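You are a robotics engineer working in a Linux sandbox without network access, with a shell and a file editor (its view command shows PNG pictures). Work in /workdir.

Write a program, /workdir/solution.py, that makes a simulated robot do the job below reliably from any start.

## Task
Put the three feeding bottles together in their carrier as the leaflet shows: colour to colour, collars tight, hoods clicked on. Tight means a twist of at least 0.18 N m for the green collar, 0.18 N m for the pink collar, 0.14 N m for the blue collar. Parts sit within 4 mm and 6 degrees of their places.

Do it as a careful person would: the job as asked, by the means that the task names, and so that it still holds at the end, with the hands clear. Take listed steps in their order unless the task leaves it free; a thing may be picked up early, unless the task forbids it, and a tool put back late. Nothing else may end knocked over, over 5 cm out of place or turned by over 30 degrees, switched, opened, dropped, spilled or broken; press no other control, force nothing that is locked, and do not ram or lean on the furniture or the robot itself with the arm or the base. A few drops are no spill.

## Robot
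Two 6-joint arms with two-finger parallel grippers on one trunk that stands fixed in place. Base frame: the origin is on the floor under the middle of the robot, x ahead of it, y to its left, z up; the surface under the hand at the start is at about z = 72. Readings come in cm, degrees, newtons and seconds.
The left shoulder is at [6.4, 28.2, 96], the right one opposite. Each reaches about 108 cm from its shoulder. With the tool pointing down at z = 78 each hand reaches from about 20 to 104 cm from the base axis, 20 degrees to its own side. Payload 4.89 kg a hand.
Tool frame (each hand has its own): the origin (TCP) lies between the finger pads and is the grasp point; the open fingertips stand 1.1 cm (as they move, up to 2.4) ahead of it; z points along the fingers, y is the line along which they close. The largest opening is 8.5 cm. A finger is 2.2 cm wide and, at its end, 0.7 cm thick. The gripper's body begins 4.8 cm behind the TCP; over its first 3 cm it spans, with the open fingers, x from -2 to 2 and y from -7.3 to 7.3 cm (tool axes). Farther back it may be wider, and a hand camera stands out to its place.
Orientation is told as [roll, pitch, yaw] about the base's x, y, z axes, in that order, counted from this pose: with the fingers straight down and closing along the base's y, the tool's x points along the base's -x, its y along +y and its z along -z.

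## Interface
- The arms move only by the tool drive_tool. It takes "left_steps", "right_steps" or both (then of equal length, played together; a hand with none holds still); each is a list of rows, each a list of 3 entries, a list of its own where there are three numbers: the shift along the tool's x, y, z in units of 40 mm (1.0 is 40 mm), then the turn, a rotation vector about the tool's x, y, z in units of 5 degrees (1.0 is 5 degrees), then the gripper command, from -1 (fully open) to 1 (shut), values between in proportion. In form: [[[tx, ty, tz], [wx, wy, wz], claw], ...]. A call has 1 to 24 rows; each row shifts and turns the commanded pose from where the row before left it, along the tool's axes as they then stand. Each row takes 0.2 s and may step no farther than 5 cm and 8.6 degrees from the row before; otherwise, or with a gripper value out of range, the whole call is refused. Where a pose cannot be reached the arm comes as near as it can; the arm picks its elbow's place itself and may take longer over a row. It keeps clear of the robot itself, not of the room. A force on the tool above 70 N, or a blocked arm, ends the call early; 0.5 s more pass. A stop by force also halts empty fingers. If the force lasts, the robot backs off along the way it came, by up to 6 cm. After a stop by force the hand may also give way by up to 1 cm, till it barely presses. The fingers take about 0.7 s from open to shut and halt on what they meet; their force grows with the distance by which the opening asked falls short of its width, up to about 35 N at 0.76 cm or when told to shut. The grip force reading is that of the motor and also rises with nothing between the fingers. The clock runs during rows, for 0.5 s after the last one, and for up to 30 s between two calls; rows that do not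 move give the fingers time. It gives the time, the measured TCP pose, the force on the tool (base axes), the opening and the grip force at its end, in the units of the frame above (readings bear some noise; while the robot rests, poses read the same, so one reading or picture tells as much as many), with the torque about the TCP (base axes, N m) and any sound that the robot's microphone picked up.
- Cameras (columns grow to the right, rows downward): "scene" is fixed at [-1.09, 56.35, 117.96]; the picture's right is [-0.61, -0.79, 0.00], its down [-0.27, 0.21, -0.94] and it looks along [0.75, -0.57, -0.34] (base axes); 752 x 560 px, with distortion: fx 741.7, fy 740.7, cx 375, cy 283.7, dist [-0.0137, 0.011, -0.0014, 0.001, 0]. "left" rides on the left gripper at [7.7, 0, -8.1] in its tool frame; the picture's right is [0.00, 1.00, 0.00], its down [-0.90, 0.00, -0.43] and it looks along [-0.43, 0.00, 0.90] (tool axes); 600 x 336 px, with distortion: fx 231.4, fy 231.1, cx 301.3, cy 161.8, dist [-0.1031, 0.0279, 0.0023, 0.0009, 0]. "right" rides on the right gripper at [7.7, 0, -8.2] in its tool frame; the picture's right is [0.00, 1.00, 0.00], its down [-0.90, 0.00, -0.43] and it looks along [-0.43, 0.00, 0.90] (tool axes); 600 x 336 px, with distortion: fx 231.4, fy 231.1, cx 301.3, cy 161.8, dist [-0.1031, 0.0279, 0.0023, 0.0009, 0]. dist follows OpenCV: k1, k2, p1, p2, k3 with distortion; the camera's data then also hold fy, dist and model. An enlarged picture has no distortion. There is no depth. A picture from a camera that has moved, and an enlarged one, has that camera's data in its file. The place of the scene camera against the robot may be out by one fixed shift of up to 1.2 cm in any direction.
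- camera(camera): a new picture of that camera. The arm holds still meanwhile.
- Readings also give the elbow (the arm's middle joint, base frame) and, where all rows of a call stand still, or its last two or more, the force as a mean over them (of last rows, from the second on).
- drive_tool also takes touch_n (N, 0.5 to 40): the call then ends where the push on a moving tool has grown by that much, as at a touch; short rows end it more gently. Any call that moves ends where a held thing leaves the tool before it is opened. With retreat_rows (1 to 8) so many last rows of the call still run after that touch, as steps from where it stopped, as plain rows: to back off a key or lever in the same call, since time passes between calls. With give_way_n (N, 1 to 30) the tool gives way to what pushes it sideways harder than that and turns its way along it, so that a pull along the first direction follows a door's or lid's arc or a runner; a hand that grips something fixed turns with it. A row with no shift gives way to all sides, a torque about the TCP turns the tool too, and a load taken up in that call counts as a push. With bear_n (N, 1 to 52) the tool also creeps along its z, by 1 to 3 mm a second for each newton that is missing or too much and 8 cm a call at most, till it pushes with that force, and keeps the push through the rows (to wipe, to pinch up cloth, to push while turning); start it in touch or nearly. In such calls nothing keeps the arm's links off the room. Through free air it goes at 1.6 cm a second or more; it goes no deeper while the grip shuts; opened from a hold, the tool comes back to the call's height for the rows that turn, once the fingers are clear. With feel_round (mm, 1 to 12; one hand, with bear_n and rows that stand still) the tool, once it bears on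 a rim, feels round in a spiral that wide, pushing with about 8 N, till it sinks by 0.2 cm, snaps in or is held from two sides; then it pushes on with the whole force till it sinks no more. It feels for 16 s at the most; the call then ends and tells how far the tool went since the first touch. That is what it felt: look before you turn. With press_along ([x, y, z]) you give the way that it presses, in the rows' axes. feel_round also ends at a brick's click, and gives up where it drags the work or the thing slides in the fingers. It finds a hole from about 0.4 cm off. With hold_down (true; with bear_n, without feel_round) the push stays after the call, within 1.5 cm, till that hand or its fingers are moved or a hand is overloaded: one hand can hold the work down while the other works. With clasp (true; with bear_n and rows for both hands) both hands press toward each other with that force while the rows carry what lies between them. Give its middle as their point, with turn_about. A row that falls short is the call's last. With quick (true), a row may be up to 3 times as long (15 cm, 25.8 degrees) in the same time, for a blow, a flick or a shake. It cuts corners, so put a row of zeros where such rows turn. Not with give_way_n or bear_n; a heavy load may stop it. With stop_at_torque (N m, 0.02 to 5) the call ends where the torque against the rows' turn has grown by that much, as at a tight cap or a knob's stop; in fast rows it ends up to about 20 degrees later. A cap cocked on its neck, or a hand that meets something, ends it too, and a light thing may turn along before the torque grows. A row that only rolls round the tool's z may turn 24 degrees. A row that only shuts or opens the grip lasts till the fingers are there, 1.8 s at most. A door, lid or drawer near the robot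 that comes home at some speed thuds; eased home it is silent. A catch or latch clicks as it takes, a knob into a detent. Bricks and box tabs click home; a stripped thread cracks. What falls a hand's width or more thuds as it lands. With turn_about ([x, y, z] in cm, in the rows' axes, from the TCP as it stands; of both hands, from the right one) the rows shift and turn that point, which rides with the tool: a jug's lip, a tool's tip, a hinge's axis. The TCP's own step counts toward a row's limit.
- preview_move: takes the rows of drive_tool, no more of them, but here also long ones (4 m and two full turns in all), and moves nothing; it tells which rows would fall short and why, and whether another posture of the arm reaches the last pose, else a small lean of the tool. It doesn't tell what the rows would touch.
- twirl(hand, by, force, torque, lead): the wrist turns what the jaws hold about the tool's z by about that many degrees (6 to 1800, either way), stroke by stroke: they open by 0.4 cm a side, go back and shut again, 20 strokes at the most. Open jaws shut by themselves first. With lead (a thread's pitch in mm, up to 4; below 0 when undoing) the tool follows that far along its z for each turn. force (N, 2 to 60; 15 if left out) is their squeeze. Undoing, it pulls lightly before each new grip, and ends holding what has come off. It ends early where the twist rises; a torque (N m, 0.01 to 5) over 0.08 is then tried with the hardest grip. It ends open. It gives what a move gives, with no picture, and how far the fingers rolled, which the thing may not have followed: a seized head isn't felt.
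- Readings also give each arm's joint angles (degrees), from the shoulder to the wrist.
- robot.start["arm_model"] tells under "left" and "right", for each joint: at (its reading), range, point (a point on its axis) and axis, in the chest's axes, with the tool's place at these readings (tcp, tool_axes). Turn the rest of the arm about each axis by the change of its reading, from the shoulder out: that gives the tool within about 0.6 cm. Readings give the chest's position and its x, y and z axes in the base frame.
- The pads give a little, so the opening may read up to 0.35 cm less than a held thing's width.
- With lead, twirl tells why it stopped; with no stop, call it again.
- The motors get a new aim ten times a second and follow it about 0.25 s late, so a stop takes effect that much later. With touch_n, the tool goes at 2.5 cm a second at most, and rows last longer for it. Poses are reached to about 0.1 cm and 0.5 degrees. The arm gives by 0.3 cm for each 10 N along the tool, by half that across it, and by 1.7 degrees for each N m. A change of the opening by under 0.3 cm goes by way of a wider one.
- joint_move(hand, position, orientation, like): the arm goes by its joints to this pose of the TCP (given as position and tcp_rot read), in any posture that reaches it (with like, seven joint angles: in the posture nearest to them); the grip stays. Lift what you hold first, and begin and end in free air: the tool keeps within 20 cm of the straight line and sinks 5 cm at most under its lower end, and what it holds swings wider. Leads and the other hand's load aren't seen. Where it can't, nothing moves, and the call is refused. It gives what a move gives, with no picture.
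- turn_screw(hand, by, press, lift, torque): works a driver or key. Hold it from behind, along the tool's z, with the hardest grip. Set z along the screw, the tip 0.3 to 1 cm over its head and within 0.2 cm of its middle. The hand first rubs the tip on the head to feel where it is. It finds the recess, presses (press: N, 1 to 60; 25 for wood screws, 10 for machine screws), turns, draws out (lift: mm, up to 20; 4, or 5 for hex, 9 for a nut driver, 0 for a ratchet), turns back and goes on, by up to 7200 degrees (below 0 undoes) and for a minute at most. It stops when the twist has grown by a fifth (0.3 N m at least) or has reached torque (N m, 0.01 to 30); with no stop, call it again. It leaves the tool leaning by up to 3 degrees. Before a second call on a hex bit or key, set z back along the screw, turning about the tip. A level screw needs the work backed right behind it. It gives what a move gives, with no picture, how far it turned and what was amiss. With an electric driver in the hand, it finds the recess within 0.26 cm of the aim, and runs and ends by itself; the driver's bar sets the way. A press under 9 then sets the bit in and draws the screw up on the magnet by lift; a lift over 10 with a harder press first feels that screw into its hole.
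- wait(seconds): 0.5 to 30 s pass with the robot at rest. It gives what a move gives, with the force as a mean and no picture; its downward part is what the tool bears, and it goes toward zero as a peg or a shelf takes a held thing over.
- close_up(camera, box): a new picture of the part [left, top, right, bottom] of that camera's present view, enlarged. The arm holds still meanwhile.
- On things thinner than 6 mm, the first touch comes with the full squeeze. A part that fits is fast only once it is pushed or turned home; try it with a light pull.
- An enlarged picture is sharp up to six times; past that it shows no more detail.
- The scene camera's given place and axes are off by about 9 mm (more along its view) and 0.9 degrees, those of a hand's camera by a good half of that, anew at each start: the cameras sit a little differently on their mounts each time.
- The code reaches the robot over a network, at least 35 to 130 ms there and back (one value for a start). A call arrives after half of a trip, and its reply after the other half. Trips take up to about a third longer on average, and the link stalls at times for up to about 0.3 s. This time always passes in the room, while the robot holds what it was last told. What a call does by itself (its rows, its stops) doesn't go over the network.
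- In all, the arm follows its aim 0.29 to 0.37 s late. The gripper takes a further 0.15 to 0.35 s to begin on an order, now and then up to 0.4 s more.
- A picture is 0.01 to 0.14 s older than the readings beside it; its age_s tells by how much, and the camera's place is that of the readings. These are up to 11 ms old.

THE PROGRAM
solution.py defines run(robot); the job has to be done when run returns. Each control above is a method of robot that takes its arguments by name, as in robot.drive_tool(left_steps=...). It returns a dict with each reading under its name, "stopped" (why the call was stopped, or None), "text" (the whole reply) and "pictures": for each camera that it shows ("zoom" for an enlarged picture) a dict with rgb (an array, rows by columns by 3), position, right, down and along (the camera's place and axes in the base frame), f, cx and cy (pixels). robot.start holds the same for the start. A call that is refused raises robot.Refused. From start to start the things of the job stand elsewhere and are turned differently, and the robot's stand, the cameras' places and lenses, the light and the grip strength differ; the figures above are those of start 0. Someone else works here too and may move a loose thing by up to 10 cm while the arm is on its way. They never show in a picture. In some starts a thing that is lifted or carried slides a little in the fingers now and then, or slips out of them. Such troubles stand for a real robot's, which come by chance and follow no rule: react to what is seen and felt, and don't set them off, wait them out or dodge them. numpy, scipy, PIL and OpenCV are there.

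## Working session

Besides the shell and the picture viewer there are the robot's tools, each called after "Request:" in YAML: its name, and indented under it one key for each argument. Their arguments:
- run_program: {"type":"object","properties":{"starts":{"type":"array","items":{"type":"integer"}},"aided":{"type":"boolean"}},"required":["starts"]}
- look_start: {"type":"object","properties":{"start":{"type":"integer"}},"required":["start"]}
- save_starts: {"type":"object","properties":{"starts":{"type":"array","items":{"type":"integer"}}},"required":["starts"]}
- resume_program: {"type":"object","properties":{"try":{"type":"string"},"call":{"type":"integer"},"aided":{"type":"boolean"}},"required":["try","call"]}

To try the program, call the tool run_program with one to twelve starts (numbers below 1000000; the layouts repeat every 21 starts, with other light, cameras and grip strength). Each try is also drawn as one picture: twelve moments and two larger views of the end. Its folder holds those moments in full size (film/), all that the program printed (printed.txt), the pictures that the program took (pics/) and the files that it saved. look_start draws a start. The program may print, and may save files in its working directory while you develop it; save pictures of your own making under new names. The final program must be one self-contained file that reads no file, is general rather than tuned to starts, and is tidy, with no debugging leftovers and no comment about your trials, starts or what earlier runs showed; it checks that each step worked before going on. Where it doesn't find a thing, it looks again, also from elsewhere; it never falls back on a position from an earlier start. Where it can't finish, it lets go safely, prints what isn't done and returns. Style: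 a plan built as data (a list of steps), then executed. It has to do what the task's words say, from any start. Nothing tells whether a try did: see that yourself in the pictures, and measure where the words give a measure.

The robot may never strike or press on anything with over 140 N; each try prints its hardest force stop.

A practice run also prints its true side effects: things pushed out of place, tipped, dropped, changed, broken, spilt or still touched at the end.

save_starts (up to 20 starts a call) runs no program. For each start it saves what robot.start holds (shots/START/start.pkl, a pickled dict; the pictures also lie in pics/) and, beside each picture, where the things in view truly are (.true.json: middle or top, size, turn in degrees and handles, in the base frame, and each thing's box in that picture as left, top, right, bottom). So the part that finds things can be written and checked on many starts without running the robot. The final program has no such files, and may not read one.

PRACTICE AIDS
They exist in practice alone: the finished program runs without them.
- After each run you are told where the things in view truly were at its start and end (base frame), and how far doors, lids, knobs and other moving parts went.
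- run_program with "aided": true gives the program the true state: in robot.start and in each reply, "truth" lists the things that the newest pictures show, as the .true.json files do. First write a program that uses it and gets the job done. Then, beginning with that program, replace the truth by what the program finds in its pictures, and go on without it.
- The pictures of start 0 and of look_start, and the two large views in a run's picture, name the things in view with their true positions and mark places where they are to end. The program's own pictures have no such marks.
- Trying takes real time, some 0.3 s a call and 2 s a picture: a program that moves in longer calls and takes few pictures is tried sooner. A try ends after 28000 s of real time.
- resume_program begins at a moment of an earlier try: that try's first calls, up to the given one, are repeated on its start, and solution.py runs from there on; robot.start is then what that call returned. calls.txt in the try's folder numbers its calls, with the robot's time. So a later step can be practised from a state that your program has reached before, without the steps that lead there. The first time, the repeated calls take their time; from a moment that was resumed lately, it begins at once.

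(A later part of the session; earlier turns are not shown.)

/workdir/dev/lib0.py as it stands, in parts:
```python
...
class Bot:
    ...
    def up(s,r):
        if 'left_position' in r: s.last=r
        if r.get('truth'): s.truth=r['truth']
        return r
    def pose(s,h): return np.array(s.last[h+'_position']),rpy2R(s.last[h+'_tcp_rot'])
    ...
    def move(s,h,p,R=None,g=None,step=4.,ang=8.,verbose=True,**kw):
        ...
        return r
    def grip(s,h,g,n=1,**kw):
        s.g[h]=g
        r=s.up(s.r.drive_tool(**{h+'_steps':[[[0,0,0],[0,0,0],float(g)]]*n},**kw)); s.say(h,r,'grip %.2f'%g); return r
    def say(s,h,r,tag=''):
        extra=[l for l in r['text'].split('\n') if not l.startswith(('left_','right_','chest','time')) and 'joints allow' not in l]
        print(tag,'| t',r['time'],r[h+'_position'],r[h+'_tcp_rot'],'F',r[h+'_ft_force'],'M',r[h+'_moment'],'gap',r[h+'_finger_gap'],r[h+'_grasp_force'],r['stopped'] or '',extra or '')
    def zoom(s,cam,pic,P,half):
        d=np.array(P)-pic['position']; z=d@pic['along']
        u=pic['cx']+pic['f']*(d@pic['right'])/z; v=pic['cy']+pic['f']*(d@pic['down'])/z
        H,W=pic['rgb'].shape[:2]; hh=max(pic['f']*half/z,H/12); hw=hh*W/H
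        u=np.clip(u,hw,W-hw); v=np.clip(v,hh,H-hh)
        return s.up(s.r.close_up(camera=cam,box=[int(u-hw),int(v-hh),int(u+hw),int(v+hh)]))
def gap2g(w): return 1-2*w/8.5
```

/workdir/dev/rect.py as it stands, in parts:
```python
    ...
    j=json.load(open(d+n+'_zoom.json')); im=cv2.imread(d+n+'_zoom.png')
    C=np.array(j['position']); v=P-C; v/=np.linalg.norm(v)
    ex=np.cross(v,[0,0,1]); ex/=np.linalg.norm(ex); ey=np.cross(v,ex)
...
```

```bash
mkdir -p /workdir/src; cd /workdir; cat > src/a_head.py <<'EOF'
"""Puts three feeding bottles together in their carrier: bottles, vent tubes, teats, collars, hoods.

Lengths are in cm, in the robot's base frame. Every part is a solid of revolution; it is found by
fitting its outline to the pictures of the hand cameras, which are first calibrated on the carrier.
"""
from dataclasses import dataclass, field, replace

import cv2
import numpy as np
from scipy import ndimage
from scipy.spatial.transform import Rotation

UP = np.array([0.0, 0.0, 1.0])
HANDS = ("left", "right")
COLOURS = ("green", "pink", "blue")


def unit(v):
    v = np.asarray(v, float)
    return v / np.maximum(np.linalg.norm(v, axis=-1, keepdims=True), 1e-9)


def turn(axis, degrees):
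    return Rotation.from_rotvec(unit(axis) * np.radians(degrees)).as_matrix()


def angle_between(a, b):
    return np.degrees(np.arccos(np.clip(unit(a) @ unit(b), -1, 1)))


def turn_onto(a, b):
    """The shortest turn that takes direction a to direction b."""
    axis = np.cross(a, b)
    return turn(axis if np.linalg.norm(axis) > 1e-9 else across(a)[0], angle_between(a, b))


def across(axis):
    """Two unit vectors square to the axis and to each other."""
    first = unit(np.cross(axis, np.eye(3)[np.argmin(np.abs(axis))]))
    return first, np.cross(axis, first)


def heading(degrees):
    return np.array([np.cos(np.radians(degrees)), np.sin(np.radians(degrees)), 0.0])


EOF
cat > src/b_shapes.py <<'EOF'
# ---------------------------------------------------------------- shapes

class Solid:
    """A solid of revolution, given by its half section (radius, height), drawn anticlockwise."""
    CELL, MARGIN = 0.025, 1.5

    def __init__(self, section, creases=()):
        self.section = np.array(section, float)
        self.creases = creases
        self.radius, self.height = self.section.max(axis=0)
        self.sides = np.roll(self.section, -1, axis=0) - self.section
        self.normals = unit(self.sides[:, ::-1] * [1, -1])
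        size = np.ceil([(self.height + 2 * self.MARGIN) / self.CELL, (self.radius + self.MARGIN) / self.CELL])
        inside = np.zeros(size.astype(int), np.uint8)
        corners = np.round((self.section + [0, self.MARGIN]) / self.CELL * 16).astype(np.int32)
        cv2.fillPoly(inside, [corners], 1, shift=4)
        self.field = self.CELL * (ndimage.distance_transform_edt(1 - inside) - ndimage.distance_transform_edt(inside))
        self.outlines = {}

    def distance(self, r, z):
        """Signed distance from the surface."""
        rows, columns = self.field.shape
        i, j = (z + self.MARGIN) / self.CELL + 0.5, r / self.CELL + 0.5
        i_in, j_in = np.clip(i, 0, rows - 1), np.minimum(j, columns - 1)
        return self.field[i_in.astype(int), j_in.astype(int)] + self.CELL * np.hypot(i - i_in, j - j_in)

    def outline(self, eye_r, eye_z):
        """The edges seen from (eye_r, 0, eye_z): points, tangents, surface normals, and whether
        each lies against the background."""
        step = 0.01 * np.hypot(eye_r, eye_z)
        key = (round(np.degrees(np.arctan2(eye_r, eye_z))), round(np.log(step) * 30))
        if key not in self.outlines:
            self.outlines[key] = self._trace(np.array([eye_r, 0.0, eye_z]))
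        return self.outlines[key]

    def _trace(self, eye, spacing=0.3):
        def lift(rz, t):
            return np.stack(np.broadcast_arrays(rz[..., 0] * np.cos(t), rz[..., 0] * np.sin(t), rz[..., 1]), -1)

        found = []
        for i, (corner, side, normal) in enumerate(zip(self.section, self.sides, self.normals)):
            before = self.normals[i - 1]
            if corner[0] > 0:
                t = np.linspace(0, 2 * np.pi, int(2 * np.pi * corner[0] / spacing) + 4, endpoint=False)
                points = lift(corner, t)
                faces = [np.sum(lift(n, t) * (eye - points), -1) > 0 for n in (before, normal)]
                convex = before[0] * normal[1] - before[1] * normal[0] > 0
                keep = (faces[0] ^ faces[1]) & convex | faces[0] & faces[1] & (i in self.creases)
                tangents = np.stack([-np.sin(t), np.cos(t), 0 * t], -1)
                found.append((points[keep], tangents[keep], lift(unit(before + normal), t)[keep]))
            if normal[0] > 0.05 and eye[0] > 1e-3:
                count = max(1, round(np.linalg.norm(side) / spacing))
                rz = corner + side * (np.arange(count)[:, None] + 0.5) / count
                cosine = (rz[:, 0] - normal[1] * (eye[2] - rz[:, 1]) / normal[0]) / eye[0]
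                rz, t = rz[np.abs(cosine) < 1], np.arccos(cosine[np.abs(cosine) < 1])
                found += [(lift(rz, s), lift(unit(side), s), lift(normal, s)) for s in (t, -t)]
        points, tangents, normals = (np.concatenate(column) for column in zip(*found))
        rays = unit(eye - points)
        normals = unit(np.cross(rays, tangents) * np.sum(np.cross(rays, tangents) * normals, -1, keepdims=True))
        steps = np.arange(0.15, np.hypot(self.height, 2 * self.radius), 0.1)[:, None, None]

        def meets(path):
            return (self.distance(np.hypot(path[..., 0], path[..., 1]), path[..., 2]) < 0).any(axis=0)

        outside = points + 0.06 * normals
        seen = ~meets(outside + steps * rays)
        free = ~meets(outside - (steps - 0.15) * rays)
        return points[seen], tangents[seen], normals[seen], free[seen]


SOLIDS = {
    "bottle": Solid([(0, 0), (2.4, 0), (2.6, 0.2), (2.6, 8.6), (2.3, 9.2), (1.8, 9.7), (1.82, 11.2), (1.47, 11.2),
                     (1.47, 9.6), (0, 9.6)], creases=(6, 7)),
    "tube": Solid([(0, 0), (0.34, 0), (0.34, 6.8), (1.02, 6.8), (1.3, 7.2), (1.3, 7.5), (1.8, 7.5), (1.8, 7.8),
                   (0.75, 7.8), (0.75, 8.55), (0.6, 8.7), (0, 8.7)], creases=(6, 7)),
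    "teat": Solid([(0, 1.2), (0.85, 1.2), (0.85, 0), (1.8, 0), (1.8, 0.3), (1.26, 0.3), (1.26, 1.27), (1.08, 1.92),
                   (0.66, 2.35), (0.5, 2.9), (0.58, 3.5), (0.45, 4.0), (0, 4.0)], creases=(2, 4)),
    "collar": Solid([(1.95, 0), (2.52, 0), (2.52, 1.2), (2.2, 1.2), (2.2, 1.85), (2.08, 2.0), (1.35, 2.0), (1.35, 1.6),
                     (1.9, 1.6)], creases=(0, 6)),
    "hood": Solid([(2.28, 0), (2.54, 0), (2.52, 1.0), (2.3, 3.7), (1.85, 4.75), (1.5, 5.0), (0, 5.0), (0, 4.7),
                   (1.7, 4.6), (2.1, 3.6)]),
    "cup": Solid([(0, 0), (3.05, 0), (3.05, 3.2), (2.8, 3.2), (2.7, 3.0), (2.7, 0.05), (0, 0.05)], creases=(2,)),
    "dot": Solid([(0, 0), (1.1, 0), (1.1, 0.03), (0, 0.03)]),
    "peg": Solid([(0, 0), (1.6, 0), (1.6, 0.3), (0.9, 0.3), (0.9, 4.5), (0.4, 4.5), (0.4, 0.5), (0, 0.5)], creases=(4, 5)),
}

# Weights on log red, green and blue that make a thing of each colour stand out from its surroundings.
TINTS = {"green": (-0.8, 1.3, -0.5), "pink": (0.7, -1.4, 0.7), "blue": (-0.9, 0.0, 0.9), "amber": (0.8, 0.0, -0.8),
         "white": (-0.2, 0.0, 0.9), "grey": (0.0, 0.0, 0.0)}


@dataclass(eq=False)
class Part:
    """A solid with the middle of its foot at foot and its axis pointing from foot to head."""
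    kind: str
    colour: str
    foot: np.ndarray
    axis: np.ndarray = field(default_factory=UP.copy)
    score: float = 0.0

    @property
    def solid(self):
        return SOLIDS[self.kind]

    @property
    def middle(self):
        return self.at(self.solid.height / 2)

    @property
    def tilt(self):
        return angle_between(self.axis, UP)

    @property
    def name(self):
        return f"{self.colour} {self.kind}"

    def at(self, height):
        return self.foot + height * self.axis

    def moved(self, rotation=np.eye(3), shift=0.0):
        return replace(self, foot=rotation @ self.foot + shift, axis=rotation @ self.axis)

    def distance(self, points):
        offset = points - self.foot
        z = offset @ self.axis
        return self.solid.distance(np.sqrt(np.maximum(np.einsum("...i,...i", offset, offset) - z * z, 0)), z)

    def outline(self, eye):
        """Edge points seen from eye, their outward normals, and whether each lies against the background."""
        z = (eye - self.foot) @ self.axis
        side = eye - self.at(z)
        r = np.linalg.norm(side)
        towards = side / r if r > 1e-6 else across(self.axis)[0]
        frame = np.array([towards, np.cross(self.axis, towards), self.axis])
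        points, _, normals, free = self.solid.outline(r, z)
        return self.foot + points @ frame, normals @ frame, free

    def hides(self, points, eye):
        """Which of the points this part hides from eye."""
        rays = unit(eye - points)
        along = np.sum((self.middle - points) * rays, -1)
        size = np.hypot(self.solid.radius, self.solid.height / 2)
        near = (np.linalg.norm(points + along[:, None] * rays - self.middle, axis=-1) < size) & (along > -size)
        hidden = np.zeros(len(points), bool)
        if near.any():
            steps = np.maximum(along[near] + np.arange(-size, size, 0.2)[:, None], 0.3)
            hidden[near] = (self.distance(points[near] + steps[..., None] * rays[near]) < 0.05).any(axis=0)
        return hidden

    def surface(self, spacing=0.6):
        """Points spread over the outside."""
        first, second = across(self.axis)
        rings = []
        for corner, side in zip(self.solid.section, self.solid.sides):
            for r, z in corner + side * np.arange(0, 1, spacing / np.linalg.norm(side))[:, None]:
                t = np.linspace(0, 2 * np.pi, int(2 * np.pi * r / spacing) + 1, endpoint=False)[:, None]
                rings.append(self.at(z) + r * (np.cos(t) * first + np.sin(t) * second))
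        return np.concatenate(rings)


EOF
cat > src/c_view.py <<'EOF'
# ---------------------------------------------------------------- pictures

class Mount:
    """How a camera really sits, against its given place: a shift and a turn in its own axes."""

    def __init__(self):
        self.shift, self.turn = np.zeros(3), np.zeros(3)


class View:
    """One picture with its camera model."""

    def __init__(self, picture, mount, hand=None, tool=None, gap=None):
        self.rgb, self.mount, self.hand, self.tool, self.gap = picture["rgb"], mount, hand, tool, gap
        self.given_eye = np.array(picture["position"], float)
        axes = np.array([picture["right"], picture["down"], picture["along"]], float).T
        self.given_axes = Rotation.from_matrix(axes).as_matrix()
        self.f = np.array([picture["f"], picture.get("fy", picture["f"])], float)
        self.centre = np.array([picture["cx"], picture["cy"]], float)
        self.dist = np.array(picture.get("dist", np.zeros(5)), float)
        self.size = np.array(self.rgb.shape[1::-1])
        self.levels = [np.log(self.rgb.astype(np.float32) + 12)]
        self.cover = None
        self.update()

    def update(self):
        self.eye = self.given_eye + self.given_axes @ self.mount.shift
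        self.axes = self.given_axes @ Rotation.from_rotvec(self.mount.turn).as_matrix()

    def project(self, points):
        local = (points - self.eye) @ self.axes
        x, y = np.clip(np.moveaxis(local[..., :2] / np.maximum(local[..., 2:], 0.5), -1, 0), -4, 4)
        k1, k2, p1, p2, k3 = self.dist
        r2 = x * x + y * y
        gain = 1 + r2 * (k1 + r2 * (k2 + r2 * k3))
        bent = np.stack([x * gain + 2 * p1 * x * y + p2 * (r2 + 2 * x * x),
                         y * gain + p1 * (r2 + 2 * y * y) + 2 * p2 * x * y], -1)
        return np.where(((local[..., 2] > 0.5) & (r2 < 4))[..., None], bent * self.f + self.centre, -1e3)

    def rays(self, pixels):
        matrix = np.array([[self.f[0], 0, self.centre[0]], [0, self.f[1], self.centre[1]], [0, 0, 1]])
        flat = cv2.undistortPointsIter(np.array(pixels, float).reshape(-1, 1, 2), matrix, self.dist, None, None,
                                       (cv2.TERM_CRITERIA_COUNT, 30, 0))[:, 0]
        return unit(np.c_[flat, np.ones(len(flat))] @ self.axes.T)

    def on_level(self, pixels, z):
        rays = self.rays(pixels)
        return self.eye + rays * (z - self.eye[2]) / np.minimum(rays[:, 2:], -0.05)

    def pixel_size(self, point):
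        return max((point - self.eye) @ self.axes[:, 2], 1.0) / self.f[0]

    def shows(self, points, border=2):
        """Which points fall into the picture and not behind the camera's own gripper."""
        pixels = self.project(points)
        inside = np.all((pixels > border) & (pixels < self.size - 1 - border), axis=-1)
        if self.cover is not None:
            u, v = np.moveaxis(np.where(inside[..., None], pixels, 0).astype(int), -1, 0)
            inside &= (points - self.eye) @ self.axes[:, 2] < self.cover[v, u]
        return inside

    def sample(self, points, grain=0.0):
        """Log colours where the points (rows, columns, 3) fall, smoothed to about grain pixels."""
        level = int(np.clip(np.log2(max(grain, 1)), 0, 4))
        while len(self.levels) <= level:
            self.levels.append(cv2.pyrDown(self.levels[-1]))
        pixels = (self.project(points) / 2 ** level).astype(np.float32)
        return cv2.remap(self.levels[level], pixels, None, cv2.INTER_LINEAR, borderMode=cv2.BORDER_REPLICATE)


class Edges:
    """A part's predicted edges in one picture, with how much the picture looks like that edge at
    each offset along their normals."""
    STEPS = 24

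    def __init__(self, part, view, reach, others=()):
        points, normals, free = part.outline(view.eye)
        seen = view.shows(points) & view.shows(points + 0.15 * normals)
        self.share = seen.mean() if len(seen) else 0.0
        for other in others:
            if seen.any():
                seen[seen] = ~other.hides(points[seen], view.eye)
        self.points, self.normals, self.free, self.view = points[seen], normals[seen], free[seen], view
        self.count = int(seen.sum())
        if not self.count:
            return
        pixel = view.pixel_size(self.points.mean(axis=0))
        self.step = max(reach / self.STEPS, pixel / 2)
        self.blur = max(2 * self.step, pixel, 0.025)
        offsets = self.step * np.arange(-self.STEPS, self.STEPS + 1)
        colours = view.sample(self.points[:, None] + offsets[:, None] * self.normals[:, None], self.blur / pixel)
        sigma = self.blur / self.step
        fall = -ndimage.gaussian_filter1d(colours, sigma, axis=1, order=1, mode="nearest") * sigma * 3.0
        plain = np.hypot(0.7 * fall.mean(-1), 1.5 * fall.std(-1))
        signed = fall @ np.array(TINTS[part.colour], np.float32)
        mix = {"grey": 1.0, "white": 0.35}.get(part.colour, 0.15)
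        weight = np.where(self.free, mix, 1.0)[:, None] if part.kind != "dot" else 0.0
        self.strength = weight * plain + (1 - weight) * signed
        self.likeness = np.tanh(self.strength / 0.2) * np.where(self.free, 1.0, 0.5)[:, None]

    def nearest(self, expected, spread):
        """The offset of the likeliest edge about each expected offset, and its weight."""
        s = self.strength
        index = np.arange(1, s.shape[1] - 1)
        peak = (s[:, 1:-1] >= s[:, :-2]) & (s[:, 1:-1] > s[:, 2:])
        miss = ((index - self.STEPS) * self.step - expected[:, None]) / max(spread, 1.5 * self.step)
        merit = np.where(peak, np.maximum(self.likeness[:, 1:-1], 0), 0) * np.exp(-0.5 * miss ** 2)
        best, rows = merit.argmax(axis=1) + 1, np.arange(len(s))
        a, b, c = s[rows, best - 1], s[rows, best], s[rows, best + 1]
        vertex = np.clip(0.5 * (a - c) / np.minimum(a - 2 * b + c, -1e-9), -0.5, 0.5)
        return (best + vertex - self.STEPS) * self.step, merit.max(axis=1)


def best_change(edges, slopes, spread, stiffness, pull=0.0, search=True):
    """The change of the unknowns that lays the edges on the pictures. slopes tells how each edge
    point's offset depends on them; spread is how far each may be off; stiffness and pull state a
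    quadratic prior. Returns the change and the mean likeness reached."""
    slope = np.concatenate(slopes)
    step = np.concatenate([np.full(e.count, e.step) for e in edges])
    likeness = np.concatenate([e.likeness for e in edges])
    rows = np.arange(len(slope))

    def merit(changes, use=rows):
        index = np.rint(changes @ slope[use].T / step[use]).astype(int) + Edges.STEPS
        return likeness[use, np.clip(index, 0, 2 * Edges.STEPS)].mean(axis=-1)

    change = np.zeros(slope.shape[1])
    if search:
        random, use = np.random.default_rng(0), rows[::1 + len(rows) // 500]
        shape = np.linalg.cholesky(np.linalg.inv(np.diag(1 / np.square(spread)) + stiffness))
        change = shape @ shape.T @ (pull + change)
        for scale in (1.0, 0.6, 0.35, 0.2):
            trials = change + scale * np.r_[np.zeros((1, len(change))), random.normal(size=(300, len(change)))] @ shape.T
            cost = 0.5 * np.sum(trials @ stiffness * trials, axis=1) - trials @ (pull + 0 * change)
            change = trials[np.argmax(merit(trials, use) - 0.003 * cost)]
    for width in (2.0, 1.5, 1.0, 1.0):
        found = [e.nearest(s @ change, width * e.blur) for e, s in zip(edges, slopes)]
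        offset, weight = (np.concatenate(column) for column in zip(*found))
        weight = weight / np.concatenate([np.full(e.count, 2 * e.blur) for e in edges]) ** 2
        normal = slope.T @ (weight[:, None] * slope) + stiffness + np.diag(0.1 / np.square(spread))
        change = np.linalg.solve(normal, slope.T @ (weight * offset) + pull)
    return change, float(merit(change))


def fit(part, views, reaches, others=(), lean=10.0, prior=None):
    """The part moved so that its edges lie on those in the views, searching as far as each of the
    reaches in turn. lean is how many degrees its axis may be off; prior(part) gives further
    (direction, point, distance, tolerance) conditions on where points of it lie."""
    for stage, reach in enumerate(reaches):
        edges = [e for e in (Edges(part, view, reach, others) for view in views) if e.count > 8]
        if not edges:
            return replace(part, score=0.0)
        middle, turns = part.middle, np.array(across(part.axis)).T

        def slope(points, normals):
            return np.c_[normals, np.cross(points - middle, normals) @ turns]

        stiffness, pull = np.zeros((5, 5)), np.zeros(5)
        for direction, point, distance, tolerance in prior(part) if prior else ():
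            row = slope(point[None], direction[None])[0]
            stiffness += np.outer(row, row) / tolerance ** 2
            pull += row * (distance - point @ direction) / tolerance ** 2
        spread = np.array([0.4 * reach] * 3 + [np.radians(lean) * reach / reaches[0]] * 2)
        change, score = best_change(edges, [slope(e.points, e.normals) for e in edges], spread, stiffness, pull,
                                    search=stage == 0 or reach > 0.3)
        axis = Rotation.from_rotvec(turns @ change[3:]).apply(part.axis)
        part = replace(part, foot=middle + change[:3] - axis * part.solid.height / 2, axis=axis, score=score)
    return part


EOF
cat > dev/vis.py <<'EOF'
import glob,pickle,json,sys,time
for f in sorted(glob.glob('/workdir/src/*.py')): exec(compile(open(f).read(),f,'exec'))
def draw(view,parts,scale=1,others=False,gain=0.8):
    im=(255*(view.rgb[...,::-1]/255.)**gain).astype(np.uint8)
    im=cv2.resize(im,None,fx=scale,fy=scale,interpolation=cv2.INTER_CUBIC)
    for p in parts:
        X,n,free=p.outline(view.eye); ok=view.shows(X)
        for (u,v),f,o in zip(view.project(X),free,ok):
            if o: cv2.circle(im,(int(((u+.5)*scale-.5)*16),int(((v+.5)*scale-.5)*16)),16,(0,0,255) if f else (0,255,255),-1,cv2.LINE_AA,4)
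    return im
def tile(ims,cols,out='/workdir/dev/o.png'):
    H=max(i.shape[0] for i in ims); W=max(i.shape[1] for i in ims)
    ims=[np.pad(i,((0,H-i.shape[0]),(0,W-i.shape[1]),(0,0))) for i in ims]
    ims+=[ims[0]*0]*(-len(ims)%cols)
    cv2.imwrite(out,np.vstack([np.hstack(ims[k:k+cols]) for k in range(0,len(ims),cols)]))
np.set_printoptions(precision=3,suppress=True,linewidth=170)
EOF
cat > dev/c1.py <<'EOF'
exec(open('/workdir/dev/vis.py').read())
D=pickle.load(open(glob.glob('/workdir/runs/005*/calib0.pkl')[0],'rb'))
M={h:Mount() for h in HANDS}
V=[View(d['pic'],M[d['hand']],d['hand']) for d in D['data']]
# things: cups and dots with free positions, joint with mounts
things=[Part('cup','grey',np.array([74.6,-3+k*7.9,73.6])) for k in (1,0,-1)]+[Part('dot',c,np.array([70.2,-3+k*7.9,73.6])) for c,k in zip(COLOURS,(1,0,-1))]
Z=[v for v,d in zip(V,D['data']) if d['zoom']]
for it,reach in enumerate((2,2,1.2,0.8,0.5,0.3,0.3,0.2)):
    E=[];S=[]
    n=3*len(things)+12+2
    for i,t in enumerate(things):
        if it<3 and t.kind=='cup': continue
        for v in Z:
            e=Edges(t,v,reach,[c for c in things[:3] if c is not t])
            if e.count<5: continue
            s=np.zeros((e.count,n)); s[:,3*i:3*i+3]=e.normals
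            k=18+6*HANDS.index(v.hand)
            s[:,k:k+3]=-e.normals@v.axes; s[:,k+3:k+6]=-np.cross(e.points-v.eye,e.normals)@v.axes
            rad=unit((e.points-t.foot)*[1,1,0]); s[:,30+(t.kind=='dot')]=np.sum(rad*e.normals,-1)
            E.append(e);S.append(s)
    ch=np.zeros(n)
    for w in (6,4,2,1):
        F=[e.nearest(s@ch,w*e.blur) for e,s in zip(E,S)]
        o,wt=(np.concatenate(c) for c in zip(*F)); A=np.concatenate(S)
        ch=np.linalg.solve(A.T@(wt[:,None]*A)+np.diag([.01]*18+[.1,.1,.1,100,100,100]*2+[.1,.1]),A.T@(wt*o))
    for i,t in enumerate(things): t.foot=t.foot+ch[3*i:3*i+3]
    for j,h in enumerate(HANDS): M[h].shift+=ch[18+6*j:21+6*j]; M[h].turn+=ch[21+6*j:24+6*j]
    for v in V: v.update()
    r=o-A@ch
    print(reach,'rms',np.sqrt(np.sum(wt*r*r)/wt.sum()),wt.mean(),'dr',ch[30:])
for t in things: print(t.kind,t.foot)
for h in HANDS: print(h,M[h].shift,np.degrees(M[h].turn))
pickle.dump({h:(M[h].shift,M[h].turn) for h in HANDS},open('/workdir/dev/mount0.pkl','wb'))
tile([draw(Z[i],things) for i in (0,1,7,13,16,20,22,25,28)],3)
EOF
python3 dev/c1.py
```

```text
2 rms 0.1306602599027018 0.6033825481406885 dr [ 0.    -0.046]
2 rms 0.1426035679682759 0.6048236911296161 dr [0.    0.012]
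1.2 rms 0.10026761777347451 0.38793450259673834 dr [ 0.    -0.003]
0.8 rms 0.050530886898701055 0.39174903897052327 dr [-0.103 -0.055]
0.5 rms 0.036445202376247085 0.4028552037298645 dr [-0.086 -0.057]
0.3 rms 0.034242328462142556 0.3705180881616438 dr [-0.085 -0.059]
0.3 rms 0.034159766638267565 0.3714657325176418 dr [-0.085 -0.06 ]
0.2 rms 0.03427353481335548 0.37169636021712543 dr [-0.085 -0.061]
cup [74.61   4.76  73.594]
cup [74.501 -3.06  73.606]
cup [ 74.411 -10.89   73.615]
dot [70.321  4.742 73.747]
dot [70.224 -2.983 73.706]
dot [ 70.093 -10.717  73.834]
left [ 0.516 -0.922  1.4  ] [-0.818 -0.618  0.711]
right [0.204 0.477 0.648] [ 0.122 -0.469  0.584]
```

View /workdir/dev/o.png

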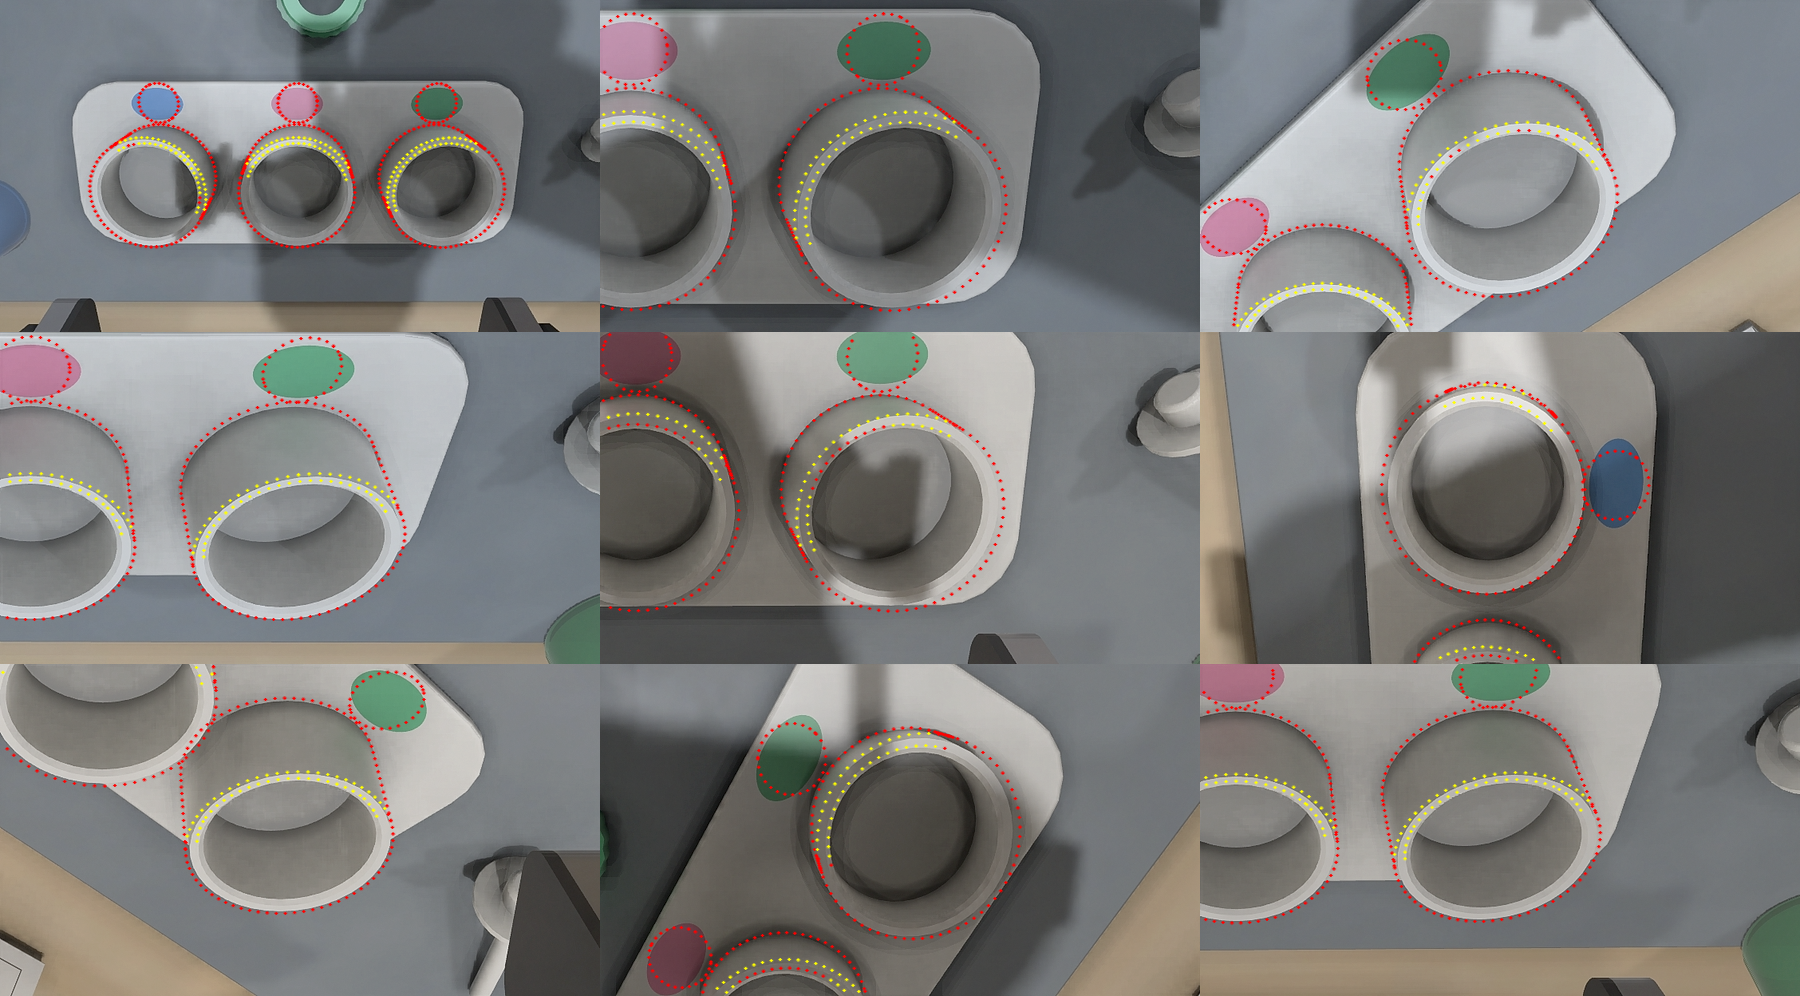

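```bash
cd /workdir; python3 - <<'EOF'
s=open('src/b_shapes.py').read()
s=s.replace('''    "cup": Solid([(0, 0), (3.05, 0), (3.05, 3.2), (2.8, 3.2), (2.7, 3.0), (2.7, 0.05), (0, 0.05)], creases=(2,)),
    "dot": Solid([(0, 0), (1.1, 0), (1.1, 0.03), (0, 0.03)]),
''','''    "cup": Solid([(0, 0), (3.0, 0), (3.0, 3.2), (2.8, 3.2), (2.66, 3.05), (2.66, 0.05), (0, 0.05)], creases=(2, 4)),
''')
s+='''@dataclass
class Dot:
    """One of the oval colour marks on the carrier."""
    colour: str
    foot: np.ndarray
    frame: np.ndarray
    kind = "dot"
    HALF_AXES = np.array([0.9, 1.3, 0.0])

    def outline(self, eye):
        circle = np.array([heading(degrees) for degrees in range(0, 360, 8)])
        points = self.foot + circle * self.HALF_AXES @ self.frame.T
        outward = circle * self.HALF_AXES[[1, 0, 2]] @ self.frame.T
        normals = np.cross(np.cross(UP, outward), eye - points)
        return points, unit(normals), np.ones(len(points), bool)


'''
open('src/b_shapes.py','w').write(s)
s=open('dev/c1.py').read()
s=s.replace("Part('dot',c,np.array([70.2,-3+k*7.9,73.6]))","Dot(c,np.array([70.2,-3+k*7.9,73.6]),np.eye(3))").replace("+12+2","+12+5")
s=s.replace("s[:,30+(t.kind=='dot')]=np.sum(rad*e.normals,-1)","""zz=e.points[:,2]-t.foot[2]; rr=np.hypot(*(e.points-t.foot)[:,:2].T)
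            if t.kind=='dot': s[:,30:32]=(rad*e.normals)[:,:2]
            else: s[:,32]=np.sum(rad*e.normals,-1)*(rr>2.9)*(zz>3.1);s[:,33]=np.sum(rad*e.normals,-1)*(rr<2.7);s[:,34]=e.normals[:,2]*(rr<2.7); s[(zz<2.9)]=0""").replace("+[.1,.1])","+[.1]*5)").replace("if it<3 and","if it<5 and").replace("(2,2,1.2,0.8,0.5,0.3,0.3,0.2)","(2,2,1.2,0.8,0.5,1,1,0.5,0.3,0.3,0.2)")
open('dev/c1.py','w').write(s)
EOF
python3 dev/c1.py
```

```text
2 rms 0.07153978348181488 0.8616778454526594 dr [0.016 0.085 0.    0.    0.   ]
2 rms 0.03610552569960951 0.9539836263312704 dr [0.047 0.217 0.    0.    0.   ]
1.2 rms 0.03421838904172016 0.9189947367109456 dr [0.059 0.237 0.    0.    0.   ]
0.8 rms 0.03157872010059709 0.8540604281455235 dr [0.066 0.248 0.    0.    0.   ]
0.5 rms 0.02824119067764728 0.785412439781747 dr [0.07  0.254 0.    0.    0.   ]
1 rms 0.05877636061495792 0.4213153314885906 dr [ 0.081  0.272  0.023  0.245 -0.084]
1 rms 0.058523618836750654 0.4171473800722737 dr [ 0.085  0.279  0.049  0.217 -0.117]
0.5 rms 0.03945271525189618 0.3381241509554987 dr [ 0.08   0.272  0.036  0.142 -0.095]
0.3 rms 0.037719965853972616 0.3254264984211676 dr [ 0.077  0.267  0.03   0.127 -0.117]
0.3 rms 0.03744125826274296 0.3290326386380203 dr [ 0.076  0.265  0.03   0.13  -0.154]
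0.2 rms 0.03729223012791859 0.33259249869296764 dr [ 0.076  0.264  0.034  0.136 -0.193]
cup [74.744  5.408 73.619]
cup [74.764 -3.054 73.657]
cup [ 74.752 -11.561  73.687]
dot [69.85   5.555 73.457]
dot [69.828 -3.051 73.528]
dot [ 69.824 -11.655  73.545]
left [ 0.463 -0.747 -1.563] [-0.292 -0.445 -0.004]
right [ 0.034  0.753 -2.2  ] [ 0.549 -0.084  0.013]
```

View /workdir/dev/o.png

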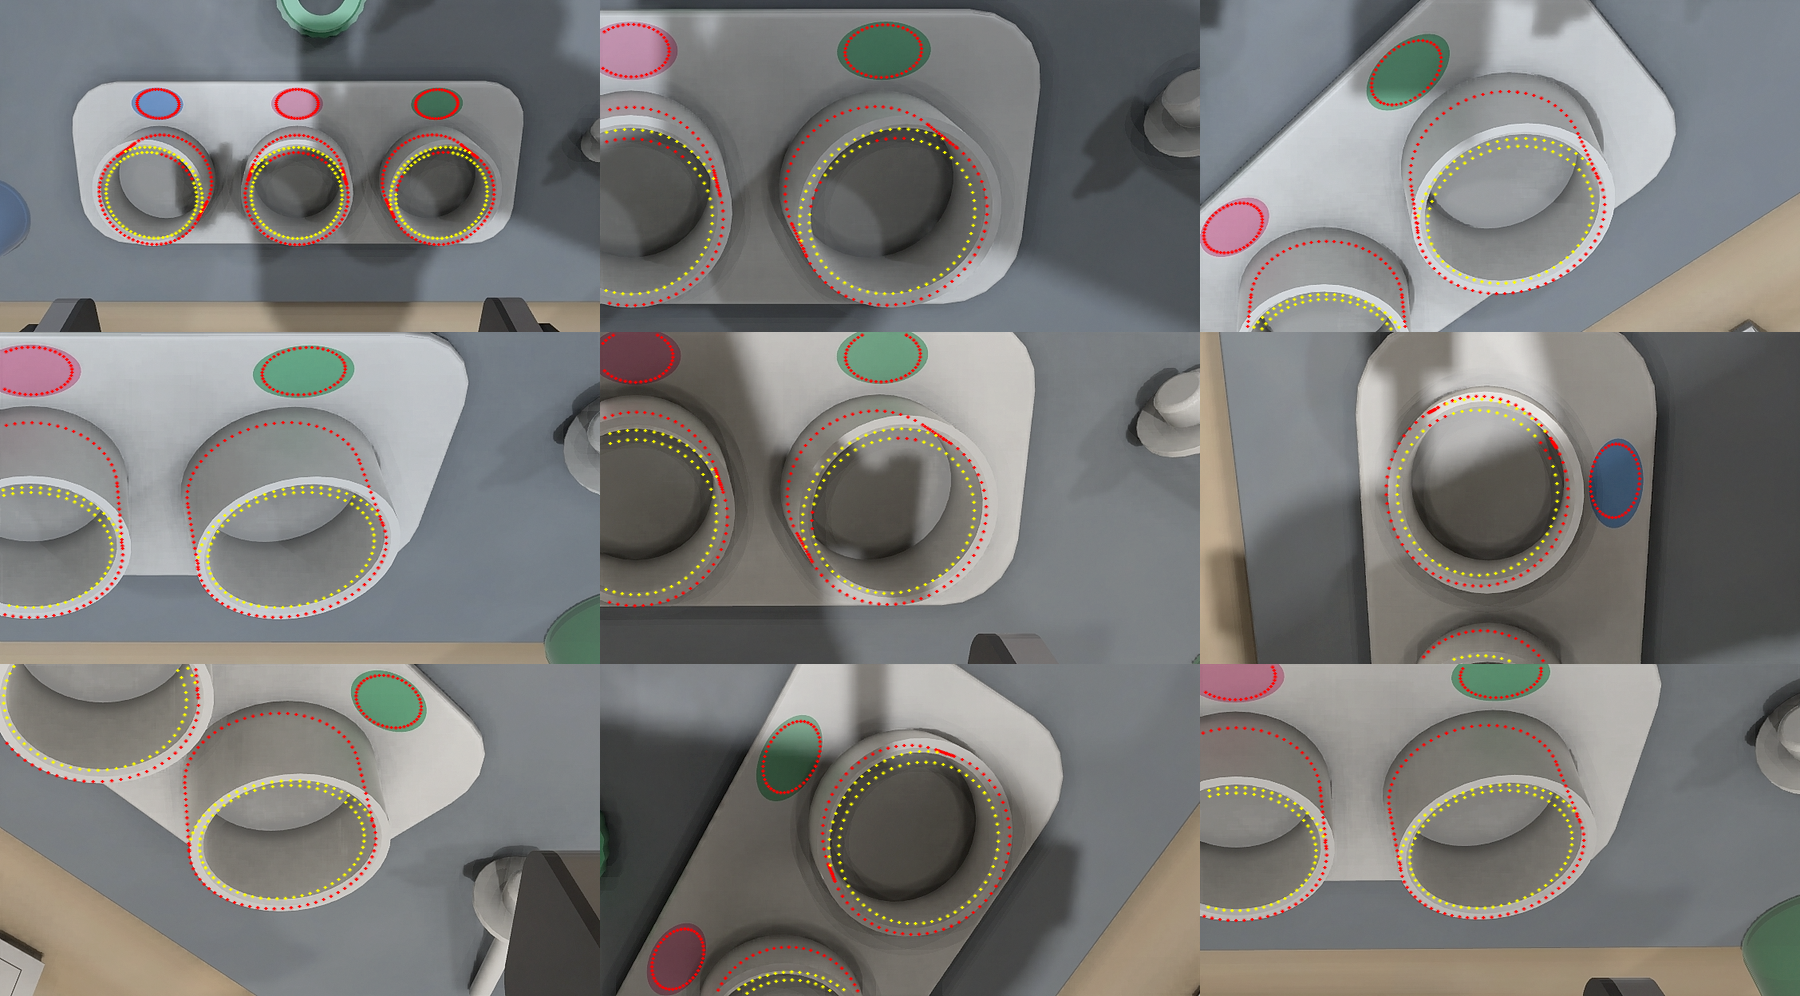

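```bash
cd /workdir; cat >> dev/vis.py <<'EOF'
def truth_parts(T):
    out=[]
    for t in T:
        n=t['name']; k={'bottle':'bottle','tube':'tube','teat':'teat','collar':'collar','hood':'hood'}.get(n.split()[-1])
        if not k: continue
        c={'tube':'white','teat':'amber'}.get(k,n.split()[0])
        p=Part(k,c,np.array(t['centre'])-[0,0,SOLIDS[k].height/2]); p.t=t
        if t['tilt']==0: p.foot[2]=t['foot_top_z'][0]
        out.append(p)
    return out
EOF
python3 - <<'EOF'
s=open('dev/c1.py').read()
s=s.replace("    ch=np.zeros(n)\n","""    TP=truth_parts(D['truth'])
    for t in TP:
        if t.t['tilt'] or t.kind=='tube': continue
        for v in V:
            if v in Z: continue
            e=Edges(t,v,max(reach,0.5),[c for c in things[:3]+TP if c is not t])
            if e.count<5: continue
            s=np.zeros((e.count,n)); k=18+6*HANDS.index(v.hand)
            s[:,k:k+3]=-e.normals@v.axes; s[:,k+3:k+6]=-np.cross(e.points-v.eye,e.normals)@v.axes
            E.append(e);S.append(s)
    ch=np.zeros(n)
""").replace("tile([draw(Z[i],things) for i in (0,1,7,13,16,20,22,25,28)],3)","tile([draw(Z[i],things) for i in (1,13,20)]+[draw(V[i],TP) for i in (0,16,28)],3)")
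open('dev/c1.py','w').write(s)
EOF
python3 dev/c1.py
```

```text
2 rms 0.0984086949311483 0.6011776020730407 dr [0.011 0.077 0.    0.    0.   ]
2 rms 0.08200407840242636 0.6596338196555172 dr [0.028 0.19  0.    0.    0.   ]
1.2 rms 0.07138451240456878 0.6050300446966844 dr [0.031 0.195 0.    0.    0.   ]
0.8 rms 0.07113279881242252 0.5825272150410181 dr [0.031 0.195 0.    0.    0.   ]
0.5 rms 0.07132084748105029 0.5645372934980772 dr [0.031 0.195 0.    0.    0.   ]
1 rms 0.07117015864231586 0.4746015058067392 dr [ 0.031  0.194 -0.095  0.104 -0.137]
1 rms 0.07068365140625876 0.4771204821010804 dr [ 0.032  0.195 -0.077  0.084 -0.24 ]
0.5 rms 0.06386518698149847 0.4322723943737259 dr [ 0.031  0.195 -0.033  0.03  -0.2  ]
0.3 rms 0.0639153213016487 0.42031759879797165 dr [ 0.03   0.194 -0.007  0.02  -0.172]
0.3 rms 0.06384930069401801 0.4225956598174209 dr [ 0.03   0.194  0.025  0.016 -0.121]
0.2 rms 0.0629102592324601 0.4306949046874335 dr [ 0.03   0.194  0.069  0.014 -0.049]
cup [74.55   5.184 73.652]
cup [74.541 -3.024 73.655]
cup [ 74.508 -11.215  73.678]
dot [70.032  5.181 73.645]
dot [70.027 -3.026 73.651]
dot [ 70.037 -11.234  73.623]
left [ 0.24  -0.685 -0.065] [-0.251 -0.002  0.132]
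right [-0.112  0.486 -0.782] [0.101 0.243 0.122]
```

View /workdir/dev/o.png

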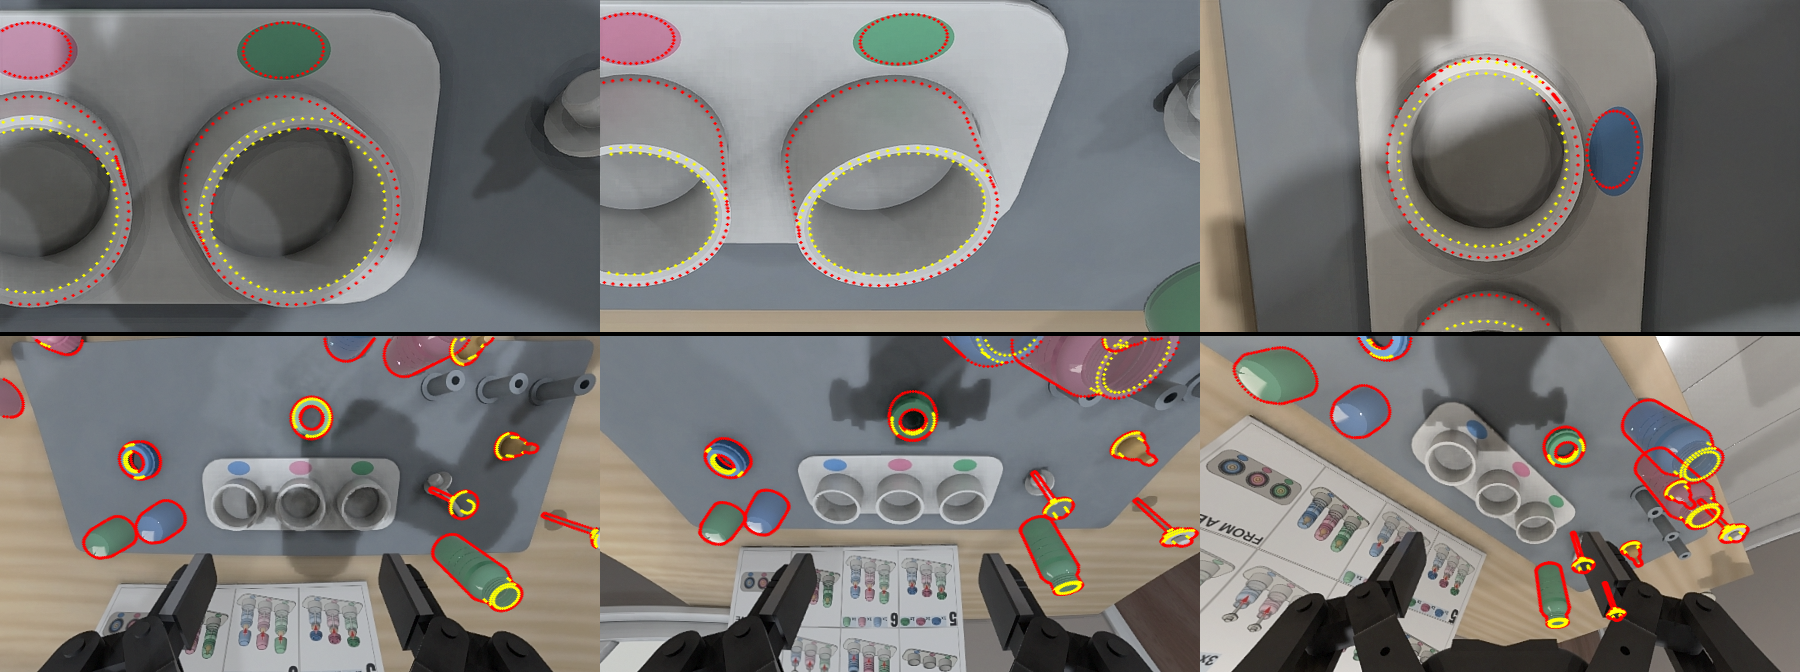

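```bash
cd /workdir; sed -i 's/(0, 0), (3.0, 0), (3.0, 3.2), (2.8, 3.2), (2.66, 3.05), (2.66, 0.05)/(0, 0), (3.13, 0), (3.13, 3.2), (2.88, 3.2), (2.68, 3.0), (2.68, 0.05)/; s/HALF_AXES = np.array(\[0.9, 1.3, 0.0\])/HALF_AXES = np.array([0.93, 1.5, 0.0])/' src/b_shapes.py; sed -i 's/k\*7.9/k*8.2/g' dev/c1.py; python3 dev/c1.py | tail -9
python3 - <<'EOF'
s=open('/workdir/dev/lib0.py').read()
s=s.replace("    def grip(s","""    def exact(s,h,p,R=None,**kw):
        if R is None: R=s.pose(h)[1]
        s.move(h,p,R,verbose=False,**kw)
        for k in range(3):
            s.up(s.r.wait(seconds=0.5)); e=np.linalg.norm(s.pose(h)[0]-p)
            if e<0.04: break
            s.move(h,p,R,verbose=False)
        s.say(h,s.last,'exact %s k=%d'%(np.round(p,2),k))
    def tr(s,name,near):
        T=[t for t in s.truth if name in t['name']]
        if not T: print('   no truth',name); return
        t=min(T,key=lambda t:np.linalg.norm(np.array(t['centre'])-near)); print('   TRUTH',t['name'],t['centre'],'yaw',t['yaw'],'tilt',t['tilt'],t['foot_top_z']); return t
    def grip(s""")
open('/workdir/dev/lib0.py','w').write(s)
EOF
cat > dev/e4.py <<'EOF'
def run(robot):
    b=Bot(robot)
    sc=robot.start['pictures']['scene']
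    cup=np.array([74.52,5.2,0]); Z=np.array([0,0,1.])
    def snap(name,z=82):
        b.zoom('scene',sc,cup+Z*z,9); b.tr(name,cup+Z*z); b.tr('carrier',cup)
    def pick(h,xy,z,w,wg=None):
        b.move(h,[xy[0],xy[1],100],[0,0,0],g=gap2g(min(8.5,w+2.5)),verbose=False)
        b.exact(h,[xy[0],xy[1],z+3],[0,0,0]); b.exact(h,[xy[0],xy[1],z],[0,0,0])
        b.grip(h,1 if wg is None else gap2g(wg))
        b.move(h,[xy[0],xy[1],100],[0,0,0],verbose=False)
        b.move(h,cup+Z*100,[0,0,0],verbose=False)
    def away(h):
        p=b.pose(h)[0]; b.move(h,[p[0],p[1],100],[0,0,0],verbose=False)
    b.move('right',[55,-35,105],[0,0,0],verbose=False)
    h='left'
    pick(h,(82.6,19.9),80.8,5.2)
    b.exact(h,cup+Z*85.2,[0,0,0])
    b.move(h,cup+Z*80.5,[0,0,0],step=0.5,touch_n=8); snap('green feed')
    b.grip(h,-0.7); away(h); snap('green feed')
    pick(h,(77.4,36.1),82.4,1.5)
    b.exact(h,cup+Z*88.5,[0,0,0])
    b.move(h,cup+Z*86,[0,0,0],step=0.5,touch_n=8); snap('tube')
    b.grip(h,0.2); away(h); snap('tube')
    pick(h,(66.7,25.9),77.9,1.2)
    b.exact(h,cup+Z*91.5,[0,0,0])
    b.move(h,cup+Z*89,[0,0,0],step=0.5,touch_n=8); snap('teat',87)
    b.grip(h,0.2); away(h); snap('teat',87)
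    b.move(h,[55,35,105],[0,0,0],verbose=False)
    h='right'
    pick(h,(63.7,-1.7),75.35,5.1)
    b.exact(h,cup+Z*92,[0,0,0]);b.exact(h,cup+Z*88.5,[0,0,0])
    b.move(h,cup+Z*85,[0,0,0],step=0.5,touch_n=8); snap('green collar',85)
    r=b.up(robot.twirl(hand=h,by=360,force=20,torque=0.25,lead=3)); b.say(h,r,'twirl'); snap('green collar',85); b.tr('green feed',cup)
    r=b.up(robot.twirl(hand=h,by=360,force=20,torque=0.25,lead=3)); b.say(h,r,'twirl'); snap('green collar',85); b.tr('green feed',cup)
    b.grip(h,-0.8); away(h); snap('green collar',85)
    pick(h,(79.7,-31),76,5.1)
    b.exact(h,cup+Z*93,[0,0,0]);b.exact(h,cup+Z*89.5,[0,0,0])
    b.move(h,cup+Z*86,[0,0,0],step=0.5,touch_n=25); snap('green hood',87)
    b.grip(h,-0.8); away(h); snap('green hood',87)
    print('\n'*0+'.'*1500)
EOF
cat dev/lib0.py dev/e4.py > solution.py
```

```text
0.2 rms 0.060476606436537364 0.47554458653107484 dr [ 0.008  0.006 -0.025 -0.003  0.042]
cup [74.545  5.188 73.614]
cup [74.535 -3.024 73.618]
cup [ 74.54  -11.234  73.607]
dot [70.032  5.18  73.647]
dot [70.027 -3.027 73.653]
dot [ 70.037 -11.233  73.628]
left [ 0.239 -0.685 -0.065] [-0.253 -0.001  0.132]
right [-0.123  0.492 -0.783] [0.107 0.254 0.123]
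```

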